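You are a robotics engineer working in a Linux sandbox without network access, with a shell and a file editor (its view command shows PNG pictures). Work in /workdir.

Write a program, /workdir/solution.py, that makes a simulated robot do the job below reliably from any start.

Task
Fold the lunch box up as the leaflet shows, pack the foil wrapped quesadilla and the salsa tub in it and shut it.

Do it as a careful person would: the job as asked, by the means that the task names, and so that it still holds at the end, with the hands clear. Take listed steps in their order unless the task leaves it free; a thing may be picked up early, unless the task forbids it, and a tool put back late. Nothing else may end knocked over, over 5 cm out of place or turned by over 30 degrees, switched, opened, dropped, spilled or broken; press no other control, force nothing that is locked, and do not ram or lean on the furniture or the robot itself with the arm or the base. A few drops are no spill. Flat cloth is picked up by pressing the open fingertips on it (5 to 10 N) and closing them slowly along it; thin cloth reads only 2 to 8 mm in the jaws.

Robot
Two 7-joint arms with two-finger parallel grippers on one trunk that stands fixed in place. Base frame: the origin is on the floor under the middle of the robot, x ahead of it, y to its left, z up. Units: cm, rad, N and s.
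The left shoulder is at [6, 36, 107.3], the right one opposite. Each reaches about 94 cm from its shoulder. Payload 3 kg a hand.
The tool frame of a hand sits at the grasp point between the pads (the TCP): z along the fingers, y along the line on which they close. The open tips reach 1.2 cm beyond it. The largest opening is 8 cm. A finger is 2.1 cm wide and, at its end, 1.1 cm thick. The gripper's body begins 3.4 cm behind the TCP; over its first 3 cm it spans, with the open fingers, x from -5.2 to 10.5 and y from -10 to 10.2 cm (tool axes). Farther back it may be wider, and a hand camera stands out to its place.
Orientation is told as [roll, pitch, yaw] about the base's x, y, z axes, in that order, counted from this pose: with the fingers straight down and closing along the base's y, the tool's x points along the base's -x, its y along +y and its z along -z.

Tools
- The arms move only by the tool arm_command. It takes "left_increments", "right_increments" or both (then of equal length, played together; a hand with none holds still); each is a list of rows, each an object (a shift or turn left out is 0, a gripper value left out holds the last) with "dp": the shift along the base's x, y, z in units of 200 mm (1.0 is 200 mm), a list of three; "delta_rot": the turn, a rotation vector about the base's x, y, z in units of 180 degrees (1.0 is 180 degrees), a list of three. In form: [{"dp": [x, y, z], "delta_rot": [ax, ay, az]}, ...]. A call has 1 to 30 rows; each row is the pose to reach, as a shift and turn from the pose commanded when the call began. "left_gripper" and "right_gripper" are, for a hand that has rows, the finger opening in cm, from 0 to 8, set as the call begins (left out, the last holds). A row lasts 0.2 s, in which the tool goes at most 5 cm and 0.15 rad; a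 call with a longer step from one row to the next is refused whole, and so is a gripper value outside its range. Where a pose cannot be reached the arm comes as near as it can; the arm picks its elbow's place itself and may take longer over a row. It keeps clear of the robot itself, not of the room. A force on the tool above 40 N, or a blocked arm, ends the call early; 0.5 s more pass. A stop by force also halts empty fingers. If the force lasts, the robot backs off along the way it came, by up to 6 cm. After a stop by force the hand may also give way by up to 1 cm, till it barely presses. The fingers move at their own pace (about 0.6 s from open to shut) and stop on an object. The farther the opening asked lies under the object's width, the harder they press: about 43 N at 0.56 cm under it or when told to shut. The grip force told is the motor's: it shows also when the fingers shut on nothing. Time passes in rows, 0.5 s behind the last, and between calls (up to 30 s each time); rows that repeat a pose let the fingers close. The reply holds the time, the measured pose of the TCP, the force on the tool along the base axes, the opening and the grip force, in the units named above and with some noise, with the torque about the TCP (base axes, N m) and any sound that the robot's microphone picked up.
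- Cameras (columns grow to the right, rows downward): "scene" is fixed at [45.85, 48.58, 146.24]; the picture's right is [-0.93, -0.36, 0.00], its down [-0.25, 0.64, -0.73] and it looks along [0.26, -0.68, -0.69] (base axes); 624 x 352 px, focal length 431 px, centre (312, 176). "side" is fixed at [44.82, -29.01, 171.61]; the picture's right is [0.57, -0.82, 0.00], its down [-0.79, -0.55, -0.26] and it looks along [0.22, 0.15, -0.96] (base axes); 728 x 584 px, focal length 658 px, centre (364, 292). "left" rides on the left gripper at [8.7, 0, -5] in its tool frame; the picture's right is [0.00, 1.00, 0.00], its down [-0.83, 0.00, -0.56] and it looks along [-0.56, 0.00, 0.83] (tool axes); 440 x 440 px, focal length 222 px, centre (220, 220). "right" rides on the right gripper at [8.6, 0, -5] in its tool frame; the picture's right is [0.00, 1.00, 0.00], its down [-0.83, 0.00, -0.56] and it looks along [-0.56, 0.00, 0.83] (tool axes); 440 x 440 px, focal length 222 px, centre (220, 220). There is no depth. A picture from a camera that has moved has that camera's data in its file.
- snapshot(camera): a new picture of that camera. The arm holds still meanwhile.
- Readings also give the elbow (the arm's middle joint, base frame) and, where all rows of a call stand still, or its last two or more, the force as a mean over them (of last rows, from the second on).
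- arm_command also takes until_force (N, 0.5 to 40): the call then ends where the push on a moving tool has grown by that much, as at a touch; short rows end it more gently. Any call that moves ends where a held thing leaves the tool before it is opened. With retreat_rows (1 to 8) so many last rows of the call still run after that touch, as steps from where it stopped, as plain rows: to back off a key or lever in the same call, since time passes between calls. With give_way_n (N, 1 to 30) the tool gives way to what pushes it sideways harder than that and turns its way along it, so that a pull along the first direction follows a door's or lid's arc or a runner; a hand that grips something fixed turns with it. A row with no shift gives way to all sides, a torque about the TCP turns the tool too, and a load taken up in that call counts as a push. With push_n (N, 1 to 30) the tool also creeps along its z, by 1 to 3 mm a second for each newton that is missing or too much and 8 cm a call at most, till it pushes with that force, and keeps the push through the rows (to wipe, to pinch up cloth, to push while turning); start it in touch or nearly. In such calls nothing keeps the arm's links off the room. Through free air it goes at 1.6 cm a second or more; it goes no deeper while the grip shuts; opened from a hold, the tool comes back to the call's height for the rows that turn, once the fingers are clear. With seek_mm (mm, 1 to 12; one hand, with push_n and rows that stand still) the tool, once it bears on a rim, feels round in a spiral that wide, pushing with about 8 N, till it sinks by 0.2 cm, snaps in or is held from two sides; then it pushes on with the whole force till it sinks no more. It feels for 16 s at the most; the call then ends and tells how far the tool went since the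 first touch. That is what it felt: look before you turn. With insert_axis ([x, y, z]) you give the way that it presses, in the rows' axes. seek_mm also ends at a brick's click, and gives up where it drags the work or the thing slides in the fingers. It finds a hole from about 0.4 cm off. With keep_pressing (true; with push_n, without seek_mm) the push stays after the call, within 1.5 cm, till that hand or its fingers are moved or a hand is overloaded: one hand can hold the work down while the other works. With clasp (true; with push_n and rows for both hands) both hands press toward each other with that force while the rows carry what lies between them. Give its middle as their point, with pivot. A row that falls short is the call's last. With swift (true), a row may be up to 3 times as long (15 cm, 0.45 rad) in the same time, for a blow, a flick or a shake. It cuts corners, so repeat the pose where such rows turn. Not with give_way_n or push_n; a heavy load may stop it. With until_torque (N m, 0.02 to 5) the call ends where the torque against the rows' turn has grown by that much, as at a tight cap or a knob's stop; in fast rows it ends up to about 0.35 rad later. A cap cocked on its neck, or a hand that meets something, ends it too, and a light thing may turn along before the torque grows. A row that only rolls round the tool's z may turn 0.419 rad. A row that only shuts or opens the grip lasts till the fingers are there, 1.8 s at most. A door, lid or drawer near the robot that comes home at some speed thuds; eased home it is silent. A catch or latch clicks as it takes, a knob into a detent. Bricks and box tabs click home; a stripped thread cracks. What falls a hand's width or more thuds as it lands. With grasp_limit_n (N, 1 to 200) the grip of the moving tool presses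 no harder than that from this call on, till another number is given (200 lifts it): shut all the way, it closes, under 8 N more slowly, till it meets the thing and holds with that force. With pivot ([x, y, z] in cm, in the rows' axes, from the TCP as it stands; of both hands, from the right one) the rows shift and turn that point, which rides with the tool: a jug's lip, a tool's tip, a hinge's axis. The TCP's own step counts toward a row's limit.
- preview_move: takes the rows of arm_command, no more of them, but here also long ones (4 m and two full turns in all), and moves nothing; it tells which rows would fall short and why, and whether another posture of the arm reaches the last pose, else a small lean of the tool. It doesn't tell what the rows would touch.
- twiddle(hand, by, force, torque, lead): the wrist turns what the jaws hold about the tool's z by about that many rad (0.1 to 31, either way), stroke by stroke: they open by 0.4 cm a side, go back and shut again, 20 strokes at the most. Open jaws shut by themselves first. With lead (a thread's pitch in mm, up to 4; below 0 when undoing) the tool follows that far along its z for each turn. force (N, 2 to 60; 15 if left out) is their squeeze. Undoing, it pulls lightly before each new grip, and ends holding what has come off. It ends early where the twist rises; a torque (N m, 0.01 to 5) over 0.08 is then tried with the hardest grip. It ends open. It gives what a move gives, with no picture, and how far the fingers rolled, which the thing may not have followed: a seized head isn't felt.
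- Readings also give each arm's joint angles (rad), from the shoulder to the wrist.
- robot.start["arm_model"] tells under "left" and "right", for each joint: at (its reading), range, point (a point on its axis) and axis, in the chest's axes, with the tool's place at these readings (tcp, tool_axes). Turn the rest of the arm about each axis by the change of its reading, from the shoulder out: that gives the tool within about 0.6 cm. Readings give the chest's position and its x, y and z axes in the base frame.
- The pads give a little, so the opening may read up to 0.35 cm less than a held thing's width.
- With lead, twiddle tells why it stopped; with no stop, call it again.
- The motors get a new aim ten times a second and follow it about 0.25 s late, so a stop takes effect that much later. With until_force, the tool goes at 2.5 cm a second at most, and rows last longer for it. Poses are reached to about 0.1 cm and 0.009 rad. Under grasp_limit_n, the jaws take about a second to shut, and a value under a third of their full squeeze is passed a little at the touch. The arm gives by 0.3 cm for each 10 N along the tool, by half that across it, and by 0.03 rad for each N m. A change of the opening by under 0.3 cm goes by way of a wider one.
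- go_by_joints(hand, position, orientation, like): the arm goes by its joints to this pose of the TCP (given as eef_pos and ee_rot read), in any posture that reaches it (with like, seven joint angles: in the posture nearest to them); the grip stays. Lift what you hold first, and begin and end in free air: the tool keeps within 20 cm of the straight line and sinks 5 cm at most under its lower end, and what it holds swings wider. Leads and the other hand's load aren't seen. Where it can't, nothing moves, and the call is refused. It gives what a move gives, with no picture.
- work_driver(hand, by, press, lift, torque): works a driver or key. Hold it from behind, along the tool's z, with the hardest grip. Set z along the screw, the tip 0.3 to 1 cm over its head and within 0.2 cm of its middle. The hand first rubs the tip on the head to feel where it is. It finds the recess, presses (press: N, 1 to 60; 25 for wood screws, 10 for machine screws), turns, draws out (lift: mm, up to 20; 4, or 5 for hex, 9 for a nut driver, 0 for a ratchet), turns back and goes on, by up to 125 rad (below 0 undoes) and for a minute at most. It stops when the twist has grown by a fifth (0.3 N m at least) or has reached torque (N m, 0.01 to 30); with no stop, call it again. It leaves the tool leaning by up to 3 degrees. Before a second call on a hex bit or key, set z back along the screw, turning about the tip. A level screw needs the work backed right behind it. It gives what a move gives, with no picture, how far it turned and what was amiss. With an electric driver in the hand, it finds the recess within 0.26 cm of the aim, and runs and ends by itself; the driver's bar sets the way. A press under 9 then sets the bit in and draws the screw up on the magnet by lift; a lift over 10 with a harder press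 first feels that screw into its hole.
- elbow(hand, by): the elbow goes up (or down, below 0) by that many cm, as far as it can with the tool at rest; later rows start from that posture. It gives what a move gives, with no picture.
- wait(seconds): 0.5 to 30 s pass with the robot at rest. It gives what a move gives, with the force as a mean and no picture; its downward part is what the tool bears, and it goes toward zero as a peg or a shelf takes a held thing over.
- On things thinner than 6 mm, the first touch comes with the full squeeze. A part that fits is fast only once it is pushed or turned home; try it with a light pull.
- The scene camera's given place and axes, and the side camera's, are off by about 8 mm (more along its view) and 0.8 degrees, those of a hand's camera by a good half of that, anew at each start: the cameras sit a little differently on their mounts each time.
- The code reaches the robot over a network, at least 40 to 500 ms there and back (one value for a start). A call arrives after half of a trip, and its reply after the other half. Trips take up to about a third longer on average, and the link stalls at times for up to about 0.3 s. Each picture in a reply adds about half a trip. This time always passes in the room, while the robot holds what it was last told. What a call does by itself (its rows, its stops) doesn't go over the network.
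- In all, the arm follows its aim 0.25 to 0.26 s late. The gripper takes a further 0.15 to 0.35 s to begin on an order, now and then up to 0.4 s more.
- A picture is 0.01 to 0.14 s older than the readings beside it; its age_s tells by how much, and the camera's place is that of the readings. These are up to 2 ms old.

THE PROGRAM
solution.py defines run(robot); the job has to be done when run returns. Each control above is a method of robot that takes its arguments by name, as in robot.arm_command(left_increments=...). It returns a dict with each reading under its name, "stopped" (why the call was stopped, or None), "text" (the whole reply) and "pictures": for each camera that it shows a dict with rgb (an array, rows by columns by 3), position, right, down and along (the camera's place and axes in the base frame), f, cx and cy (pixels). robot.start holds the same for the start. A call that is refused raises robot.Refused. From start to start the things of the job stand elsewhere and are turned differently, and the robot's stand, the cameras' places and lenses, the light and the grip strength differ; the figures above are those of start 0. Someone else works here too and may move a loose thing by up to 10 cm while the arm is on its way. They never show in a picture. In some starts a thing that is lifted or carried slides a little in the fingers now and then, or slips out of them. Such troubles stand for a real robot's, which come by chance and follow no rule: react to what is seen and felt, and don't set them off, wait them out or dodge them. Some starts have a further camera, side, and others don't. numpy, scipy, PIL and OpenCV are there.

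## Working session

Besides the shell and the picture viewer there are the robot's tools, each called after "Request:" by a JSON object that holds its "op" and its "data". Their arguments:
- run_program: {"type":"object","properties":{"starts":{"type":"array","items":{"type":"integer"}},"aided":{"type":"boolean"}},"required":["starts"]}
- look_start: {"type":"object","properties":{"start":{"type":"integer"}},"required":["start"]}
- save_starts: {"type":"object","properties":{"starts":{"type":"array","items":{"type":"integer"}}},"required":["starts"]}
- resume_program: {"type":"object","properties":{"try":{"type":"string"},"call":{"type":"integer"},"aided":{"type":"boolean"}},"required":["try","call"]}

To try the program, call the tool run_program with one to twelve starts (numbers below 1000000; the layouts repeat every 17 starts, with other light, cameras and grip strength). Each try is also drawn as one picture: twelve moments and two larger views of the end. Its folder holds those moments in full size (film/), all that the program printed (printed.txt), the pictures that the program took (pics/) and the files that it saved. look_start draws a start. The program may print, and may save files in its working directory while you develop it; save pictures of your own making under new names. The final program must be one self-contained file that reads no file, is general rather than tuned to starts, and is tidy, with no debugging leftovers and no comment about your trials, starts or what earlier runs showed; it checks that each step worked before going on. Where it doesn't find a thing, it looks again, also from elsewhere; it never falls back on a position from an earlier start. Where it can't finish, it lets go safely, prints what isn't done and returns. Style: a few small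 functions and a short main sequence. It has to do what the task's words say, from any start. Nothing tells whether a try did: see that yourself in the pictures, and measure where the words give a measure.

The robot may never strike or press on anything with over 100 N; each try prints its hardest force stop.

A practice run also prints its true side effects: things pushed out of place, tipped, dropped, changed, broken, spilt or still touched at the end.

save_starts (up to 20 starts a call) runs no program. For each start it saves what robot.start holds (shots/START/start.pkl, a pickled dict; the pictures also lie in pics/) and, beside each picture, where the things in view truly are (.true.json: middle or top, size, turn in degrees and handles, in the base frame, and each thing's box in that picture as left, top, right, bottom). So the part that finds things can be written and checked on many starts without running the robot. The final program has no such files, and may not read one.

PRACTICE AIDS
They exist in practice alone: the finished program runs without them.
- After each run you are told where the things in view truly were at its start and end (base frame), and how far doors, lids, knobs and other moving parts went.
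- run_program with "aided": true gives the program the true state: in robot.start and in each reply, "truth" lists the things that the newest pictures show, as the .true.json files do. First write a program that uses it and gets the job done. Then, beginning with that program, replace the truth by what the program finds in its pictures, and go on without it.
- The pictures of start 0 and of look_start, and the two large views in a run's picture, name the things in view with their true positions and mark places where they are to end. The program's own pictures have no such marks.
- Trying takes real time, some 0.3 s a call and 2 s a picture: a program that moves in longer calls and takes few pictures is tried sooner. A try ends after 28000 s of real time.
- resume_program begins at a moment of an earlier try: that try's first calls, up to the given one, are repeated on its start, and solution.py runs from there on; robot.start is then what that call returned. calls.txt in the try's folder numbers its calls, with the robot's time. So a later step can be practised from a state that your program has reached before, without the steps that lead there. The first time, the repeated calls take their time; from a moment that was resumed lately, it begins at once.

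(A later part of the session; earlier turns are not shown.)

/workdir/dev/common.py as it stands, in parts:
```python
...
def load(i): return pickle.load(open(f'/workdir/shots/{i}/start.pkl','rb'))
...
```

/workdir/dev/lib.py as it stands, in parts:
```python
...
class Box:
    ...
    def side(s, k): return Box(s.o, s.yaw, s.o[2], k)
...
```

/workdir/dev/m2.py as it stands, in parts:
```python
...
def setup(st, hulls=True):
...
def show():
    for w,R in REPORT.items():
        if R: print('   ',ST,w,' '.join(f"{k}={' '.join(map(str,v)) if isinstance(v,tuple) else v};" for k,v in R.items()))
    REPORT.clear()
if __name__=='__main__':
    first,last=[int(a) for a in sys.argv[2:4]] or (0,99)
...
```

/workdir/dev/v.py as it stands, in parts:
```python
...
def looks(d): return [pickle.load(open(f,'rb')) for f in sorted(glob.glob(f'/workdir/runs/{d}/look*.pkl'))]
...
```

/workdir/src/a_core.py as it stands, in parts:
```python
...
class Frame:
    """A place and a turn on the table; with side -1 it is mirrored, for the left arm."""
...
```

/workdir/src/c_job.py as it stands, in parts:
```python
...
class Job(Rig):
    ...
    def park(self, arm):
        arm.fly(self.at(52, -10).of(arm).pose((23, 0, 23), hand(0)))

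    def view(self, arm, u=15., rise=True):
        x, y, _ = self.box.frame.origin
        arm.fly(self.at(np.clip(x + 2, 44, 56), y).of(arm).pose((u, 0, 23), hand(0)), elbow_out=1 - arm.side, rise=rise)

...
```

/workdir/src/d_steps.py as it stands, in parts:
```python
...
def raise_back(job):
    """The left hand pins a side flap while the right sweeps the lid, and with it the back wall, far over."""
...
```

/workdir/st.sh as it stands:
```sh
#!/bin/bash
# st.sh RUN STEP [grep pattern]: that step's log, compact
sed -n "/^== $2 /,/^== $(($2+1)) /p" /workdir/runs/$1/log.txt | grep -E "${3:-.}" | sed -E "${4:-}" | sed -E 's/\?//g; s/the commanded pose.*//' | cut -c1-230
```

View /workdir/runs/091_start3/film.png

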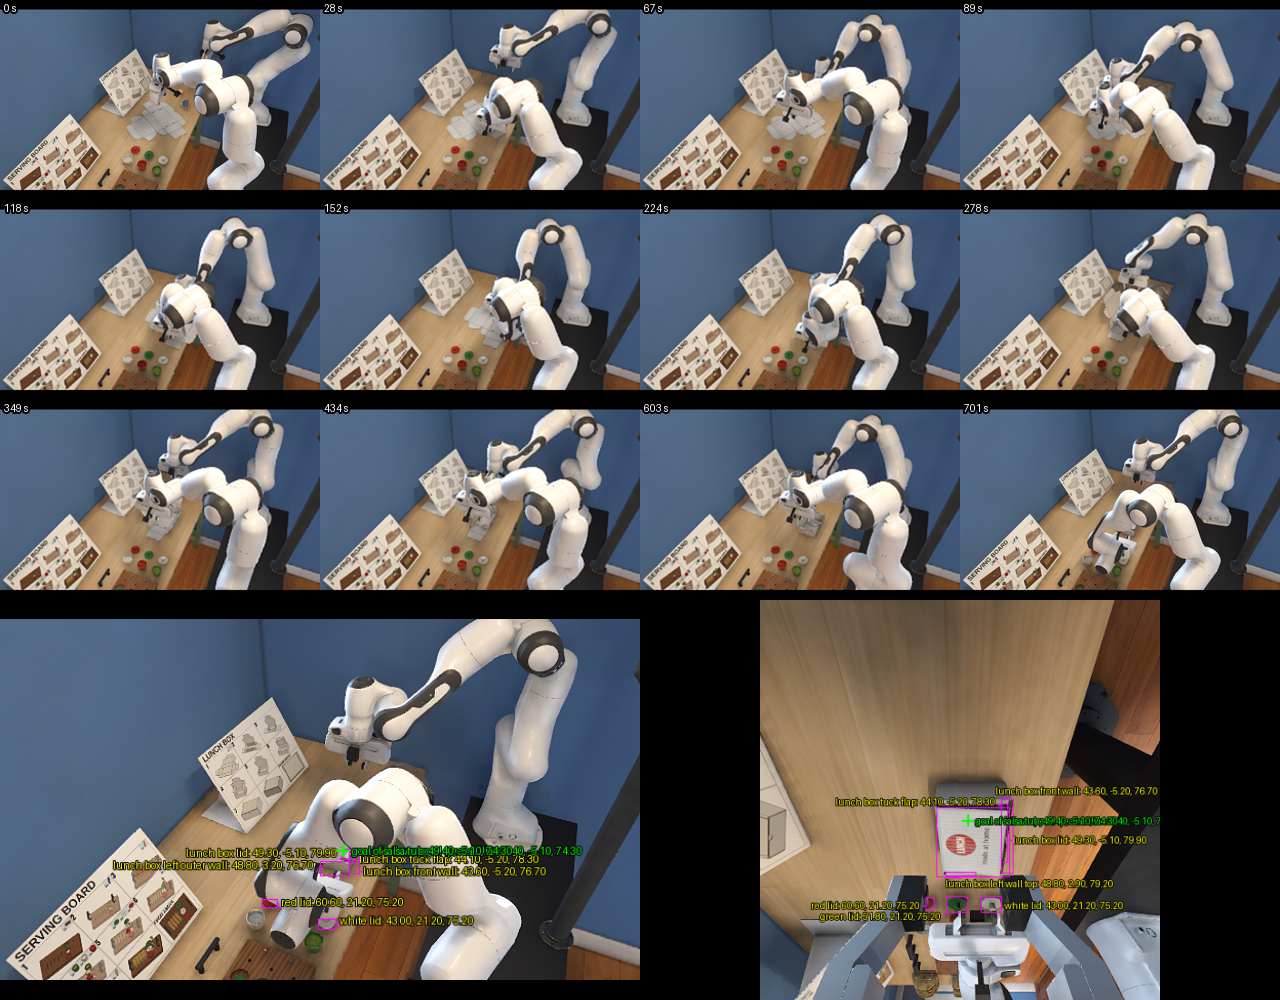

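```bash
cd /workdir; echo "### 1"; ./st.sh 091_start1 1 '.' 's/\|.*@/@/' | head -48; echo "### 4"; ./st.sh 091_start4 3 '.' | tail -38 | head -22; python3 - <<'E'
import json,glob
t=json.load(open(sorted(glob.glob('/workdir/shots/0/pics/*side.true.json'))[0]))
t=t.get('things',t) if isinstance(t,dict) else t
for x in t:
    if 'ques' in x['name'] or 'tub' in x['name']: print(x)
E
```

```text
### 1
== 1 set_aside t 41.5
[24] pick:14 r[20.1 6.4 29.2] F[1.1 0.2 0.6] g7.36 @59.1,-9.9,-133
[25] pick:14 r[15.8 23.3 14.0] F[-1.0 -0.2 -0.4] g7.36 @59.1,-9.9,-133
[26] pick:14 r[15.6 23.3 10.9] F[-1.1 0.2 0.1] g7.36 @59.1,-9.9,-133
[27] pick:15 @59.1,-9.9,-133
   FIT pick:15 quesadilla q=0.85 err [ 0.13  0.   -0.02] 0.4 prior [-0.03 -0.14]
[28] pick:18 r[15.5 23.3 4.0] F[0.2 0.3 0.6] g7.36 @59.1,-9.9,-133
[29] pick:18 r[15.7 23.2 4.0] F[0.8 0.8 -0.6] g7.36 @59.1,-9.9,-133
[30] pick:19 r[15.9 23.1 1.9] F[-0.2 -0.4 0.1] g7.36 @59.1,-9.9,-133
[31] still_there:1 @59.1,-9.9,-133
[32] pick:20 r[15.9 23.1 1.9] F[-0.7 0.0 -0.4] g4.45 @59.1,-9.9,-133
[33] pick:23 l[11.9 -20.8 24.2] F[0.5 0.1 0.3] g0.00 r[15.8 23.1 5.9] F[0.8 -0.3 0.2] g4.65 @59.1,-9.9,-133
[34] set_aside:15 l[11.7 -20.8 24.2] F[-2.0 0.1 1.0] g0.00 r[17.5 22.6 6.0] F[1.8 -0.9 1.3] g1.97 @59.1,-9.9,-133
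   STOP stopped in row 3 (right hand): the held thing left the tool; 
[35] set_aside:15 l[11.9 -20.8 24.2] F[0.5 0.6 0.9] g0.00 r[22.8 20.4 4.0] F[-0.9 -0.2 0.3] g0.00 @59.1,-9.9,-133
[36] set_aside:16 @59.1,-9.9,-133
   FAILED check:2 the quesadilla slipped out
[37] recover:5 l[11.9 -20.8 24.2] F[-0.4 -0.4 0.3] g2.99 @59.1,-9.9,-133
[38] recover:6 l[11.9 -20.8 25.2] F[1.1 -0.3 -0.5] g2.99 @59.1,-9.9,-133
[39] recover:7 l[11.9 -20.9 31.3] F[-0.9 0.0 -0.1] g2.99 @59.1,-9.9,-133
[40] recover:8 @59.1,-9.9,-133
[41] recover:6 r[22.8 20.4 5.0] F[0.5 -0.2 -0.5] g0.00 @59.1,-9.9,-133
[42] recover:7 r[22.8 20.4 10.9] F[-0.3 0.4 -0.1] g0.00 @59.1,-9.9,-133
[43] recover:8 r[22.8 20.4 23.7] F[-0.4 0.0 0.5] g0.00 @59.1,-9.9,-133
[44] survey:5 l[7.6 -19.6 29.2] F[-0.6 -0.0 -0.2] g2.99 @59.1,-9.9,-133
[45] survey:5 r[22.7 20.4 29.0] F[-0.6 0.8 -1.2] g0.00 @59.1,-9.9,-133
[46] survey:5 r[20.2 6.3 29.2] F[0.6 0.2 0.3] g0.00 @59.1,-9.9,-133
[47] survey:8 l[7.5 -19.6 29.2] F[-1.3 0.7 -0.2] g2.99 r[20.2 6.4 29.1] F[-0.5 -0.3 -0.2] g0.00 @59.1,-9.9,-133
[48] survey:10 @59.1,-9.9,-133
[49] survey:10 @59.1,-9.9,-133
[50] survey:8 r[20.1 6.4 29.2] F[0.2 -0.5 0.2] g0.00 @59.1,-9.9,-133
[51] survey:10 @59.1,-9.9,-133
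[52] survey:10 @59.1,-9.9,-133
[53] survey:8 l[7.6 -19.5 29.2] F[-0.3 -0.2 0.4] g2.99 r[20.1 6.4 29.2] F[0.4 0.6 1.1] g0.00 @59.1,-9.9,-133
[54] survey:10 @59.1,-9.9,-133
[55] survey:10 @59.1,-9.9,-133
[56] survey:8 @59.1,-9.9,-133
[57] survey:10 @59.1,-9.9,-133
[58] survey:10 @59.1,-9.9,-133
   FIT recover:12 lunch box q=0.98 err [-0.08 -0.01 -0.02] -0.2 prior [0.   0.14]
   FIT recover:15 salsa tub q=0.96 err [ 0.04  0.   -0.02] -120.2 prior [ 0.22 -0.01]
[59] pick:14 r[20.1 6.4 29.2] F[-0.3 -0.7 0.2] g7.39 @59.1,-9.9,-133
[60] pick:14 r[22.9 20.4 14.0] F[0.4 0.5 0.9] g7.39 @59.1,-9.9,-133
[61] pick:14 r[22.9 20.4 11.1] F[0.7 0.3 0.8] g7.39 @59.1,-9.9,-133
[62] pick:15 @59.1,-9.9,-133
   FIT pick:15 quesadilla q=0.36 err [ 0.16  0.89 -0.02] 124.4 prior [0.28 0.88]
   FAILED pick:15 the quesadilla is not in sight
[63] recover:5 @59.1,-9.9,-133
### 4
[102] raise_front:12 l[5.8 -6.8 7.3] F[-2.8 2.6 -0.4] g0.26 r[11.7 7.7 1.8] F[-2.4 -0.3 12.8] g8.00 | BW=16 FW=50 @48.0,-8.0,-91 tilt17
[103] raise_front:13 l[5.8 -6.8 7.3] F[0.1 -0.9 0.5] g0.26 r[12.0 7.6 2.8] F[0.0 -0.7 0.5] g8.00 | BW=16 FW=51 @47.9,-7.9,-91 tilt16
[104] raise_front:14 r[12.1 19.8 15.4] F[0.4 -0.5 0.8] g8.00 | BW=16 FW=51 @47.9,-7.9,-90 tilt16
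[105] raise_front:15 l[5.7 -5.4 4.7] F[-1.3 0.9 5.8] g0.26 r[12.1 20.2 15.5] F[0.3 0.2 -0.3] g8.00 | BW=17 FW=88 @47.5,-7.8,-90
[106] raise_front:16 l[5.6 -7.1 4.1] F[1.2 -1.2 4.5] g1.14 | BW=18 FW=63 @49.1,-7.6,-90
[107] raise_front:17 l[5.6 -7.1 4.1] F[1.2 -1.0 4.8] g1.14 | BW=18 FW=63 @49.1,-7.6,-90
[108] raise_front:17 l[5.8 -7.0 4.1] F[0.3 2.3 3.6] g1.14 | BW=18 FW=63 @49.1,-7.7,-89
[109] raise_front:18 l[5.7 -6.2 4.3] F[0.2 1.8 10.3] g0.64 | BW=18 FW=78 @48.2,-7.8,-90
   FAILED check:2 the card is not in the fingers
[110] recover:5 l[5.3 -7.4 4.3] F[0.3 -0.5 -1.0] g2.97 | BW=19 FW=44 @49.0,-8.0,-94 tilt4
[111] recover:6 l[5.3 -7.4 4.9] F[-0.1 0.2 -0.6] g2.96 | BW=19 FW=44 @49.0,-7.9,-94 tilt2
[112] recover:7 l[6.1 -7.5 10.9] F[1.1 -0.4 -0.6] g2.96 | BW=19 FW=44 @49.0,-7.9,-94
[113] recover:8 l[6.2 -7.6 24.0] F[-0.2 0.5 -0.5] g2.96 | BW=19 FW=44 @49.0,-7.9,-94
[114] recover:5 | BW=19 FW=44 @49.0,-7.9,-94
[115] recover:6 r[10.6 19.5 16.3] F[-0.5 0.2 0.2] g8.00 | BW=19 FW=44 @49.0,-7.9,-94
[116] recover:7 r[10.4 22.6 21.6] F[0.4 -0.1 0.1] g8.00 | BW=19 FW=44 @49.0,-7.9,-94
[117] recover:8 r[10.4 22.5 24.0] F[0.1 0.1 0.7] g8.00 | BW=19 FW=44 @49.0,-7.9,-94
[118] survey:5 l[6.2 -7.6 29.2] F[0.2 -0.1 -0.1] g2.96 r[10.4 22.5 24.0] F[-0.4 -0.9 0.4] g8.00 | BW=19 FW=44 @49.0,-7.9,-94
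[119] survey:5 l[6.2 -7.6 29.2] F[-0.5 -0.3 -0.1] g8.03 | BW=19 FW=44 @49.0,-7.9,-94
[120] survey:5 l[17.0 -0.2 29.2] F[0.2 0.2 -0.9] g8.03 r[10.4 22.5 24.0] F[0.3 -0.3 0.1] g8.00 | BW=19 FW=44 @49.0,-7.9,-94
[121] survey:5 r[10.4 22.5 29.2] F[-0.5 -0.1 0.1] g8.00 | BW=19 FW=44 @49.0,-7.9,-94
[122] survey:5 r[21.0 2.5 29.1] F[0.6 0.5 0.2] g8.00 | BW=19 FW=44 @49.0,-7.9,-94
{'name': 'foil wrapped quesadilla', 'centre': [49.3, -31.8, 74.8], 'size': [8.8, 4.7, 1.7], 'yaw': 155.0, 'tilt': 0, 'foot_top_z': [74.0, 75.7], 'box': [366, 434, 422, 482]}
{'name': 'salsa tub', 'centre': [67.8, -35.3, 75.0], 'size': [4.2, 4.2, 2.0], 'yaw': -77.0, 'tilt': 0, 'foot_top_z': [74.0, 76.0], 'box': [476, 357, 505, 386]}
```

```bash
cd /workdir; for s in 1 2 3 4 7 9 13 15; do echo "### $s"; ./st.sh 091_start$s 3 'raise_front:(15|16|18|19)|lift_front:2[0-9]' | tail -4 | sed -E 's/r\[[^|]*//' ; done; ./st.sh 091_start4 3 'lift_front|raise_front:(1[0-2]|9)|FIT' | tail -22 | head -18
```

```text
### 1
[182] raise_front:15 l[5.9 -5.4 4.5] F[0.1 0.0 2.5] g0.28 | BW=19 FW=88 @47.5,-8.4,-90
[183] raise_front:16 l[5.7 -6.9 4.2] F[-0.1 0.1 0.8] g1.12 | BW=19 FW=66 @49.1,-8.0,-88
[186] raise_front:18 l[5.6 -5.4 4.3] F[0.1 1.3 8.0] g0.27 | BW=20 FW=88 @47.5,-8.2,-91
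[187] raise_front:19 l[5.7 -6.6 4.1] F[-1.2 0.3 8.9] g0.27 | BW=20 FW=71 @47.4,-8.2,-90
### 2
[97] raise_front:15 l[6.0 -5.3 4.5] F[0.2 -0.1 2.0] g0.27 | BW=20 FW=86 @37.8,-8.1,-91 tilt3
[98] raise_front:16 l[6.0 -6.5 4.1] F[-0.2 -0.7 0.4] g1.11 | BW=20 FW=70 @38.9,-8.0,-91 tilt1
[101] raise_front:18 l[6.0 -5.5 4.0] F[0.7 -0.2 1.8] g0.38 | BW=21 FW=87 @38.0,-8.2,-91
[102] raise_front:19 l[5.9 -6.5 3.8] F[-0.2 -0.1 0.3] g0.29 | BW=22 FW=72 @37.8,-8.1,-91
### 3
[118] raise_front:15 l[6.1 -5.4 4.5] F[1.1 0.0 1.5] g0.24 | BW=20 FW=87 @42.6,-8.6,-90 tilt1
[119] raise_front:16 l[6.0 -6.5 4.1] F[-0.8 -0.0 0.9] g1.05 | BW=20 FW=70 @43.6,-8.5,-90 tilt1
[122] raise_front:18 l[5.9 -5.4 4.1] F[0.7 0.9 3.1] g0.34 | BW=21 FW=88 @42.5,-8.4,-91
[123] raise_front:19 l[6.0 -6.5 3.9] F[0.2 -0.9 1.0] g0.28 | BW=22 FW=72 @42.5,-8.3,-90
### 4
[105] raise_front:15 l[5.7 -5.4 4.7] F[-1.3 0.9 5.8] g0.26 | BW=17 FW=88 @47.5,-7.8,-90
[106] raise_front:16 l[5.6 -7.1 4.1] F[1.2 -1.2 4.5] g1.14 | BW=18 FW=63 @49.1,-7.6,-90
[109] raise_front:18 l[5.7 -6.2 4.3] F[0.2 1.8 10.3] g0.64 | BW=18 FW=78 @48.2,-7.8,-90
### 7
[83] raise_front:15 l[6.1 -5.3 4.5] F[-0.5 -0.5 0.4] g0.29 | BW=20 FW=87 @33.4,-8.6,-87 tilt1
[84] raise_front:16 l[6.0 -6.6 4.1] F[-0.2 -0.5 0.3] g1.05 | BW=20 FW=69 @34.7,-8.4,-87 tilt1
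[87] raise_front:18 l[6.0 -5.3 4.1] F[-0.2 -0.0 3.0] g0.27 | BW=21 FW=89 @33.3,-8.6,-88
[88] raise_front:19 l[6.0 -6.5 3.9] F[-0.6 -0.0 4.9] g0.27 | BW=22 FW=72 @33.3,-8.6,-88
### 9
[132] raise_front:15 l[5.9 -5.5 4.3] F[1.1 -0.2 1.6] g0.24 | BW=21 FW=88 @38.0,-8.7,-90 tilt1
[133] raise_front:16 l[5.9 -6.6 4.0] F[-0.9 0.3 1.4] g1.04 | BW=21 FW=70 @39.3,-8.5,-89
[135] raise_front:18 l[5.8 -5.4 4.1] F[-0.4 1.8 5.4] g0.28 | BW=21 FW=88 @38.0,-8.6,-90
[136] raise_front:19 l[5.7 -6.6 3.8] F[1.6 -1.2 6.4] g0.28 | BW=22 FW=71 @37.9,-8.4,-90
### 13
[118] raise_front:15 l[6.1 -5.4 4.5] F[-0.5 -0.2 1.1] g0.25 | BW=20 FW=87 @47.5,-8.6,-91 tilt1
[119] raise_front:16 l[6.1 -6.6 4.1] F[-0.6 -0.6 0.8] g1.04 | BW=21 FW=69 @49.0,-8.4,-89
[121] raise_front:18 l[6.0 -5.4 4.2] F[-0.8 1.6 4.3] g0.33 | BW=21 FW=87 @47.7,-8.5,-91
[122] raise_front:19 l[6.1 -6.4 3.9] F[0.2 1.0 1.8] g0.30 | BW=22 FW=71 @47.6,-8.4,-90
### 15
[134] raise_front:15 l[6.1 -5.4 4.5] F[1.6 -0.8 4.5] g0.27 | BW=20 FW=88 @48.4,-8.9,-90
[135] raise_front:16 l[6.0 -7.0 4.1] F[-0.5 -0.2 1.1] g1.12 | BW=20 FW=65 @50.0,-8.7,-89
[137] raise_front:18 l[6.1 -5.7 4.3] F[0.6 1.0 7.1] g0.39 | BW=20 FW=84 @48.7,-8.9,-90
[138] raise_front:19 l[6.0 -6.7 4.0] F[2.1 -1.1 6.2] g0.28 | BW=21 FW=70 @48.4,-8.8,-90
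[82] lift_front:11 r[6.3 5.6 2.0] F[-0.4 0.2 0.2] g8.00 |  @46.7,-8.3,-90
[83] lift_front:11 r[6.1 5.8 2.0] F[-0.0 -0.3 0.8] g8.00 |  @46.7,-8.3,-90
[84] lift_front:12 l[6.3 -7.0 1.1] F[0.6 -0.1 -0.2] g6.96 r[6.0 5.5 2.0] F[-0.2 -0.4 0.2] g8.00 |  @47.1,-8.4,-91
[85] lift_front:12 l[6.3 -7.0 0.9] F[-0.0 -0.3 0.3] g6.96 |  @47.2,-8.4,-91
[86] lift_front:13 r[6.0 5.5 1.6] F[2.3 -3.8 12.2] g8.00 |  @47.3,-8.3,-91
[87] lift_front:13 r[6.0 5.5 1.5] F[2.2 -3.4 21.5] g8.00 |  @47.3,-8.3,-91
[88] lift_front:13 r[6.0 5.5 1.5] F[2.9 -1.5 23.7] g8.00 |  @47.3,-8.3,-91
[89] lift_front:13 r[6.0 5.5 1.5] F[2.2 -2.2 22.7] g8.00 |  @47.3,-8.3,-91
[90] lift_front:17 l[5.9 -5.0 4.5] F[-0.5 -5.2 0.0] g7.08 r[5.8 5.3 1.6] F[2.8 5.4 22.6] g7.95 | FW=52 @48.0,-8.3,-94
[91] lift_front:19 l[5.8 -5.9 4.4] F[0.1 -3.5 0.0] g4.55 r[5.8 5.4 1.6] F[1.9 5.0 22.0] g7.95 | FW=55 @47.9,-8.3,-94
[92] lift_front:19 l[5.7 -7.2 3.9] F[-1.0 -2.4 -1.1] g2.09 r[5.8 5.3 1.6] F[2.9 5.0 21.6] g7.95 | FW=56 @48.0,-8.3,-94
[93] lift_front:19 l[5.7 -7.3 4.2] F[-2.3 5.2 5.6] g0.48 r[5.8 5.3 1.5] F[1.7 2.9 22.2] g7.98 | FW=63 @47.8,-8.3,-93
[94] raise_front:9 l[5.8 -7.0 4.3] F[-1.9 3.0 10.4] g0.33 r[6.3 4.8 2.0] F[-0.2 -0.3 0.3] g8.03 | FW=67 @47.7,-8.1,-91
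[95] raise_front:10 l[5.8 -7.0 4.3] F[-0.5 2.7 9.8] g0.31 r[11.3 8.2 3.1] F[0.1 0.2 -0.2] g8.03 | FW=67 @47.7,-8.1,-91
[96] raise_front:11 l[5.8 -7.0 4.3] F[-1.6 1.6 10.7] g0.31 r[11.3 8.2 2.3] F[-1.2 -0.4 0.0] g8.03 | FW=67 @47.7,-8.1,-91
[97] raise_front:11 l[5.8 -7.0 4.3] F[-0.7 2.7 10.3] g0.31 r[11.6 8.0 2.3] F[0.9 0.0 -0.1] g8.03 | FW=67 @47.7,-8.1,-91
[98] raise_front:11 l[5.8 -7.0 4.3] F[-1.3 2.0 10.6] g0.31 r[11.6 8.1 1.8] F[1.4 -4.0 9.2] g7.97 | FW=67 @47.7,-8.1,-91
[99] raise_front:11 l[5.8 -7.0 4.3] F[-2.2 2.6 10.4] g0.31 r[11.6 8.1 1.8] F[1.5 -3.3 12.9] g7.98 | FW=67 @47.7,-8.1,-91
```

```bash
cd /workdir; ./st.sh 091_start7 13 'pick|STOP' 's/\|.*@/@/' | head -12; cat runs/091_start7/state13.txt | python3 -c "
import sys; from numpy import *; s=eval(sys.stdin.read()); print(s['right_end'], s['edge'], s['food'], s['call'], s['readings']['right_joint angles'])"; grep -n "" runs/091_start7/calls.txt | sed -n '344,352p' | cut -c1-300; echo; ./st.sh 091_start15 4 '.' | head -16; cat dev/m2.py | head -70
```

```text
[337] pick:14 r[22.1 -2.5 13.9] F[-0.1 -0.3 0.4] g5.02 @48.0,-5.0,-90
[338] pick:14 r[22.1 -2.4 13.9] F[0.3 -0.2 -0.4] g7.43 @48.0,-5.0,-90
[339] pick:14 l[17.6 2.1 24.2] F[0.2 0.3 -0.6] g2.50 r[44.3 -9.9 14.1] F[-2.6 0.9 -0.2] g7.43 @48.0,-5.0,-90
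   STOP stopped (right hand): the force on the tool passed its limit at 40 N (the readings are from after the stop); 
[365] pick:14 r[24.0 2.0 29.2] F[-0.6 -0.8 -0.4] g7.42 @48.0,-5.0,-90
[366] pick:14 r[44.7 -8.9 15.6] F[-1.4 1.4 0.0] g7.42 @48.0,-5.0,-90
   STOP stopped (right hand): the force on the tool passed its limit at 40 N (the readings are from after the stop); 
[391] pick:14 r[24.0 2.0 29.2] F[0.4 -0.4 -0.5] g7.37 @48.0,-5.0,-90
[392] pick:14 r[44.7 -9.0 15.6] F[-0.4 0.2 0.4] g7.37 @48.0,-5.0,-90
   STOP stopped (right hand): the force on the tool passed its limit at 40 N (the readings are from after the stop); 
-57.39999999999968 25.000000000000014 [(50.969169727117965, -43.08652609348941, 73.99, 180.27137549035254), (36.27077557355321, -51.57703882301678, 73.99, -0.2773671193745226)] 336 [0.213, 0.082, 0.009, 2.709, 0.016, 0.346, 0.18]
344:344 593.4 s arm_command
345:345 594.5 s arm_command
346:346 596.0 s arm_command
347:347 596.9 s arm_command
348:348 598.5 s arm_command
349:349 601.4 s go_by_joints
350:350 602.5 s arm_command
351:351 603.8 s arm_command
352:352 606.4 s go_by_joints

== 4 raise_back t 231.0
[144] raise_back:11 l[6.8 -8.6 12.2] F[0.3 -0.1 0.2] g2.50 r[15.4 1.8 24.2] F[0.0 0.9 0.1] g7.97 | BW=21 FW=55 @48.4,-8.7,-90
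[145] raise_back:11 l[6.8 -8.6 12.2] F[0.2 -0.4 0.9] g5.98 | BW=21 FW=55 @48.4,-8.7,-90
[146] raise_back:11 l[17.2 0.0 12.3] F[-0.5 0.2 0.1] g5.98 | BW=21 FW=55 @48.4,-8.7,-90
[147] raise_back:11 l[17.3 0.1 5.3] F[-0.6 -0.1 0.0] g5.98 | BW=21 FW=55 @48.4,-8.7,-90
[148] raise_back:12 l[17.2 0.1 2.1] F[0.3 -0.5 0.4] g5.98 | BW=21 FW=55 @48.4,-8.7,-90
[149] raise_back:12 l[17.3 0.0 1.6] F[0.0 -0.8 9.0] g5.98 | BW=21 FW=55 @48.4,-8.8,-90
[150] raise_back:12 l[17.3 0.0 1.6] F[1.1 -3.7 16.3] g5.98 | BW=21 FW=55 @48.4,-8.8,-90
[151] raise_back:12 l[17.3 0.0 1.6] F[1.1 -5.2 19.3] g5.98 r[15.3 1.8 24.2] F[-0.1 -1.0 0.3] g7.97 | BW=21 FW=55 @48.4,-8.8,-90
[152] raise_back:12 l[17.3 0.0 1.6] F[-0.1 -1.3 20.2] g5.98 | BW=21 FW=55 @48.4,-8.8,-90
[153] raise_back:14 l[17.3 0.0 1.6] F[0.7 -0.8 20.3] g5.98 r[15.2 1.7 24.3] F[-0.9 0.2 -0.8] g0.04 | BW=21 FW=55 @48.4,-8.8,-90
[154] raise_back:14 l[17.3 0.0 1.6] F[-0.2 -2.1 21.5] g5.98 r[11.3 25.2 20.0] F[0.9 -0.2 -0.3] g0.04 | BW=21 FW=55 @48.4,-8.8,-90
   FAILED raise_back:15 the robot refused: it found no way there; nothing moved
   REFUSED raise_back:15 the robot refused: it found no way there; nothing moved
[155] recover:5 l[17.3 0.0 1.6] F[0.5 -2.1 21.0] g5.98 r[11.3 25.1 20.0] F[0.2 -0.6 0.8] g0.04 | BW=21 FW=55 @48.4,-8.8,-90
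[156] recover:6 l[17.3 -0.2 1.7] F[0.3 -0.1 0.2] g5.98 | BW=21 FW=55 @48.4,-8.7,-90
"""mock run of src/: usage m2.py START [first step] [last step]"""
import sys, os, time; sys.path.insert(0,'/workdir/dev')
import mock as MK, model as MD, common
os.makedirs('/tmp/mk',exist_ok=True); os.chdir('/tmp/mk')
exec(''.join(open('/workdir/src/'+f).read() for f in ('a_core.py','b_sight.py','c_job.py','d_steps.py')))
np.set_printoptions(precision=1, suppress=True, linewidth=200)
EDGES=[40,40,30,35,40,40,30,25,30,30,35,40,30,40,25,40,25]
AB={'front':'FW','back':'BW','lid':'LID','tuck':'TF',**{f'{s} {a}':s[0].upper()+b for s in('left','right') for a,b in (('side','OW'),('rim','WT'),('inner','IW'),('front ear','FE'),('back ear','BE'),('wing','LW'))}}
def check(ok, problem):
    if not ok and ('short' in str(problem)): print('   CHECK', problem)
def where():
    f = sys._getframe(1); out=[]
    while f:
        n=f.f_code.co_qualname
        if f.f_code.co_filename=='<string>' and not n.startswith(('Rig.','Arm.')) and '<' not in n and n not in('attempt','run'): out.append(f'{f.f_code.co_name}:{f.f_lineno-f.f_code.co_firstlineno}')
        f=f.f_back
    return '<'.join(out[:2])
REPORT={}; VERB=os.environ.get('V')
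Arm.gap=property(lambda a: 4.3 if a.side>0 and (a.rig.carried or 'pick' in where()) else max(.25,float(a.reading('finger_gap'))))
def setup(st, hulls=True):
    global m, job, T, RIGHT, ST
    ST=st
    m=MK.Mock(st); T=common.truth(st); RIGHT={26.2:-53,21.2:-58,16.2:-63}.get(T.get('white lid',{}).get('centre',[0,26.2])[1],-53)
    job=Job(m); REPORT.clear(); m.check(); Y0=m.worst['elbow']
    tf=lambda n: Frame([*T[n]['centre'][:2],74.],T[n]['yaw'])
    def find_box(p, *a, **k):
        if job.box.frame is None: job.box.frame=tf('lunch box')
    def find_food(food,p):
        if food.frame is None: food.frame=tf('salsa tub' if 'tub' in food.name else 'foil wrapped quesadilla')
    job.find_box, job.find_food = find_box, find_food
    S=job.sight; S.fit=lambda *a,**k:1; S.fills_outline=lambda *a:True; S.learn_wood=lambda p:0; S.table_sides=lambda p:(EDGES[st%17],RIGHT)
    S.map=lambda *a: np.float32((S.xs[:,None]>EDGES[st%17])&(S.xs[:,None]<EDGES[st%17]+34)&(S.ys>RIGHT))
    class FixedTable(type(S)):
        table=property(lambda s:74.,lambda s,v:None)
    S.__class__=FixedTable
    call=job.call
    def logged(control, **a):
        global W, CTRL
        W=where(); CTRL=control; m.reset(); r=call(control, **a); w=m.worst; R=REPORT.setdefault(W,{})
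        for k,v,bad in (('arms',w['arms'],w['arms'][0]<3.8),('ymin',(w['elbow'],),w['elbow']<RIGHT+.5 and not ('survey' in W and w['elbow']>Y0-1) and not (m.cmd['right'][0][1]-12.1<w['elbow'])),('lim',w['lim'],w['lim'][0]<.1),('j6',(w.get('j6',9),),w.get('j6',9)<.15 and control=='arm_command'),('err',(-w['err'],),w['err']>.3),('speed',(-w['speed'],),w['speed']>.27)):
            if bad: R[k]=min(R.get(k,v),v)
        job.ncalls=getattr(job,'ncalls',0)+1
        if VERB and m.hook and control!='snapshot':
            print('      ',W,control[:2],*[f'{h[0]} {m.cmd[h][0]} q{m.q[h]}' for h in m.q if h+'_increments' in a or a.get('hand')==h], w['arms'][0], w['elbow'])
        return r
    job.call=logged
    type(job).clicks=property(lambda s:2,lambda s,v:None)
    def hook(s):
        if not job.box.frame or not hulls: return
        B=job.box.frame; R=REPORT.setdefault(W,{}); H={}
        for h in s.q:
            p,r=s.cmd[h]; H[h]=MD.hand_hulls(B.local(p), B.axes.T@r, s.gap[h])
        def put(d,pre):
            for k,v in d.items(): R[pre+k]=min(R.get(pre+k,9),round(v,1))
        put(MD.clear(H['left'],H['right'],.6),'LR ')
        key=tuple(job.box.folds.values())
        if hook.key!=key: hook.key=key; hook.card=MD.card(**{AB[k]:v for k,v in job.box.folds.items() if k in AB})
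        for h in H:
            if np.linalg.norm(s.cmd[h][0]-hook.last.get(h,0))<.05: continue
            hook.last[h]=s.cmd[h][0]
            put(MD.clear(H[h] if CTRL=='go_by_joints' else H[h][2:],hook.card,1.5 if CTRL=='go_by_joints' else .2),h[0]+('J ' if CTRL=='go_by_joints' else ' '))
            if s.cmd[h][0][0]>job.edge+3 if job.edge else 0: put(MD.low(H[h][2:],.4),h[0]+' low ')
    hook.key=None; hook.last={}; m.hook=hook
    return job
def steps(job):
    src=open('/workdir/src/d_steps.py').read(); i=src.index('    steps = ['); j=src.index('    for number')
    ns={**globals(),'job':job}; exec('if 1:\n'+src[i:j],ns); return ns['steps']
def show():
    for w,R in REPORT.items():
        if R: print('   ',ST,w,' '.join(f"{k}={' '.join(map(str,v)) if isinstance(v,tuple) else v};" for k,v in R.items()))
```

```bash
cd /workdir; sed -n 70,100p dev/m2.py; sed -n '153,155p' runs/091_start15/calls.txt; cat > /tmp/a.py <<'E'
import sys; sys.argv=['x']
src=open('/workdir/dev/m2.py').read(); exec(src[:src.index("if __name__")] if "if __name__" in src else src)
job=setup(15); job.box.frame=Frame((48.4,-8.7,74),-90); job.box.folds.update(front=55,back=21); job.edge=40
VERB=1
job.view(job.right); job.park(job.left); raise_back(job); show()
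E
python3 /tmp/a.py | cut -c1-200 | head -30
```

```text
        if R: print('   ',ST,w,' '.join(f"{k}={' '.join(map(str,v)) if isinstance(v,tuple) else v};" for k,v in R.items()))
    REPORT.clear()
if __name__=='__main__':
    first,last=[int(a) for a in sys.argv[2:4]] or (0,99)
    for st in map(int,sys.argv[1].split(',')):
        job=setup(st); hk=m.hook
        for i,(f,*a) in enumerate(steps(job)):
            if i>last: break
            m.hook=hk if i>=first else None; n,t=getattr(job,'ncalls',0),m.t; f(job,*a)
            if i>=first and job.ncalls>n: print(st,i,f.__name__,job.ncalls-n,'calls',round(m.t-t),'s'); show()
            REPORT.clear()
        print('right end',RIGHT,'total',job.ncalls,round(m.t))
153 244.8 s arm_command
154 248.0 s go_by_joints
155 249.2 s arm_command
       view:2 go r [ 50.4 -23.7  98.2] q[ 0.3 -0.1 -0.   2.5 -0.   0.8 -1.3] 1.4 -58.1
       park:1 go l [52.  13.  98.2] q[ 0.5  0.  -0.   2.3 -0.   0.8 -1.1] 3.9 -46.7
       raise_back:11 ar l [52.  13.  98.2] q[ 0.5  0.  -0.   2.3 -0.   0.8 -1.1] 18.5 -46.7
       raise_back:11 go l [48.4  8.5 86.3] q[ 0.2  0.2  0.4  2.4  0.1  0.4 -1.1] 18.1 -46.7
       raise_back:11 ar l [48.4  8.5 79.3] q[ 0.2  0.4  0.3  2.4 -0.   0.3 -1. ] 21.3 -46.7
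       stand_on:1<raise_back:12 ar l [48.4  8.5 76.1] q[ 0.2  0.5  0.3  2.4 -0.1  0.2 -1. ] 23.7 -46.7
       stand_on:2<raise_back:12 ar l [48.4  8.5 75.2] q[ 0.3  0.5  0.3  2.4 -0.1  0.2 -1. ] 23.7 -46.7
       stand_on:2<raise_back:12 ar l [48.4  8.5 74.8] q[ 0.3  0.6  0.3  2.4 -0.1  0.2 -1. ] 24.0 -46.7
       stand_on:2<raise_back:12 ar l [48.4  8.5 74.4] q[ 0.3  0.6  0.3  2.4 -0.1  0.2 -1. ] 24.0 -46.7
       stand_on:2<raise_back:12 ar l [48.4  8.5 74. ] q[ 0.3  0.6  0.2  2.4 -0.1  0.2 -1. ] 24.1 -46.7
       raise_back:14 ar r [ 50.4 -23.7  98.2] q[ 0.3 -0.1 -0.   2.5 -0.   0.8 -1.3] 24.1 -46.7
       raise_back:14 go r [ 73.5 -20.2  93.9] q[ 0.2  0.8 -0.1  1.1  0.1  1.6  0.2] 22.2 -45.8
       raise_back:15 go r [ 76.  -12.2  89.7] q[ 0.3  1.2 -0.1  0.5  0.2  1.7  0.3] 21.4 -40.8
       raise_back:15 ar r [ 76.  -12.2  84.7] q[0.3 1.4 0.1 0.2 0.  1.8 0.3] 19.4 -38.0
       raise_back:16 ar r [ 73.6 -12.2  78.1] q[0.3 1.6 0.1 0.2 0.  1.7 0.3] 17.2 -37.8
       raise_back:17 ar r [ 45.9 -12.2  82.8] q[ 0.6  1.7 -1.6  0.2  1.7  2.5  0.4] 4.2 -38.6
       raise_back:19 ar r [ 45.2 -12.2  81.8] q[ 0.6  1.7 -1.6  0.2  1.7  2.4  0.4] 3.4 -31.2
       raise_back:20 ar r [ 64.9 -12.2  95.7] q[ 0.5  1.4 -1.7  0.2  1.7  2.3  0.3] 3.8 -35.4
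       lift_off:1<raise_back:21 ar l [48.4  8.5 75.6] q[ 0.3  0.5  0.3  2.4 -0.1  0.2 -1. ] 17.6 -35.4
       lift_off:3<raise_back:21 ar l [48.4  8.5 84.6] q[ 0.1  0.3  0.4  2.4  0.   0.4 -1.1] 13.6 -35.4
       view:2<look:3 ar r [ 64.9 -12.2  98.2] q[ 0.5  1.4 -1.7  0.2  1.7  2.3  0.3] 14.3 -35.5
       view:2<look:3 go r [ 50.4 -23.7  98.2] q[ 0.3 -0.1 -0.   2.5 -0.   0.8 -1.3] 20.6 -58.1
    15 view:2 arms=1.4 hand l7;
    15 raise_back:15 err=-1.0;
    15 raise_back:16 lim=0.09 r 4; err=-0.6;
    15 raise_back:17 lim=0.06 r 2; err=-18.2; speed=-1.06;
    15 raise_back:19 arms=3.4 l7 fork; lim=0.04 r 2; err=-18.6;
    15 raise_back:20 lim=0.05 r 2; err=-18.2;
    15 lift_off:1<raise_back:21 lim=0.09 r 4;
    15 lift_off:3<raise_back:21 lim=0.09 r 4;
```

```bash
cd /workdir; ls runs/091_start7/film runs/091_start7/pics | tail -22; cat > /tmp/a.py <<'E'
exec(open('/workdir/dev/v.py').read())
L=[pickle.load(open(f'/workdir/runs/091_start7/look{n:03d}.pkl','rb')) for n in (6,9,12,15)] if 0 else [l for l in looks('091_start7')[:8] if l['camera']=='right']
a=np.hstack([l['picture']['rgb'] for l in L[:3]])
b=np.array(Image.open(sorted(glob.glob('/workdir/runs/091_start7/film/*'))[-1]).convert('RGB'))
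b=cv2.resize(b,(int(b.shape[1]*440/b.shape[0]),440)); c=np.zeros((440,1320,3),np.uint8); c[:,:b.shape[1]]=b; c[:,880:]=L[3]['picture']['rgb']
Image.fromarray(np.vstack([a,c])).save('/tmp/o.png')
E
python3 /tmp/a.py; grep -n "def hand_hulls" -A22 dev/model.py
```

```text
406_right.json
406_right.png
408_left.json
408_left.png
409_right.json
409_right.png
426_left.json
426_left.png
427_right.json
427_right.png
429_left.json
429_left.png
430_right.json
430_right.png
432_left.json
432_left.png
433_right.json
433_right.png
436_left.json
436_left.png
437_right.json
437_right.png
34:def hand_hulls(p, R, gap=0):
35-    return [FING[0].at(p+R[:, 1]*gap/2, R), FING[1].at(p-R[:, 1]*gap/2, R)]+[h.at(p, R) for h in BODY]
36-def at_tip(q, R, T=(0, 0, 1.2), gap=0): return hand_hulls(np.asarray(q, float)-R @ np.asarray(T, float), R, gap)
37-def slab(name, poly): return Hull(name, [(u, v, w) for u, v in poly for w in (0, .3)])
38-def rect(u0, u1, v0, v1): return [(u0, v0), (u1, v0), (u1, v1), (u0, v1)]
39-HZ = 0.15
40-PAN = {'floor': (None, None, None, rect(-8.2, 8.2, -5.15, 5.15)),
41-       'FW': ('floor', (0, -5.27), -X, rect(-7.9, 7.9, -10.2, -5.4)), 'BW': ('floor', (0, 5.27), X, rect(-7.9, 7.9, 5.4, 10.2)),
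42-       'LID': ('BW', (0, 10.31), X, rect(-7.1, 7.1, 10.45, 20.35)),
43-       'TF': ('LID', (0, 20.48), X, [(-6.7, 20.6), (6.7, 20.6), (6.7, 23), (6, 24.3), (4.6, 24.95), (-4.6, 24.95), (-6, 24.3), (-6.7, 23)])}
44-for S, k in (('L', -1), ('R', 1)):
45-    m = lambda P: [(k*u, v) for u, v in P]; ax = -k*Y
46-    ear = [(8.15, 5.55), (12.5, 5.55), (12.87, 5.95), (12.87, 8.55), (10.4, 10.05), (8.15, 10.2)]
47-    PAN[S+'OW'] = ('floor', (k*8.33, 0), ax, m(rect(8.45, 13.3, -5.4, 5.4)))
48-    PAN[S+'WT'] = (S+'OW', (k*13.42, 0), ax, m(rect(13.45, 14.1, -5.05, 5.05)))
49-    PAN[S+'IW'] = (S+'WT', (k*14.12, 0), ax, m([(14.25, -5.05), (19.06, -4.7), (19.06, 4.7), (14.25, 5.05)]))
50-    PAN[S+'FE'] = ('FW', (k*8., 0), ax, m([(u, -v) for u, v in ear])); PAN[S+'BE'] = ('BW', (k*8., 0), ax, m(ear))
51-    PAN[S+'LW'] = ('LID', (k*7.2, 0), ax, m([(7.35, 10.6), (8.6, 11), (10, 12.7), (11.35, 15), (11.35, 18.5), (7.35, 19.8)]))
52-SL = {n: slab(n, p[3]) for n, p in PAN.items()}
53-def frames(ang):
54-    F = {}
55-    for n, (par, piv, ax, _) in PAN.items():
56-        if par is None: F[n] = (np.zeros(3), np.eye(3)); continue
```

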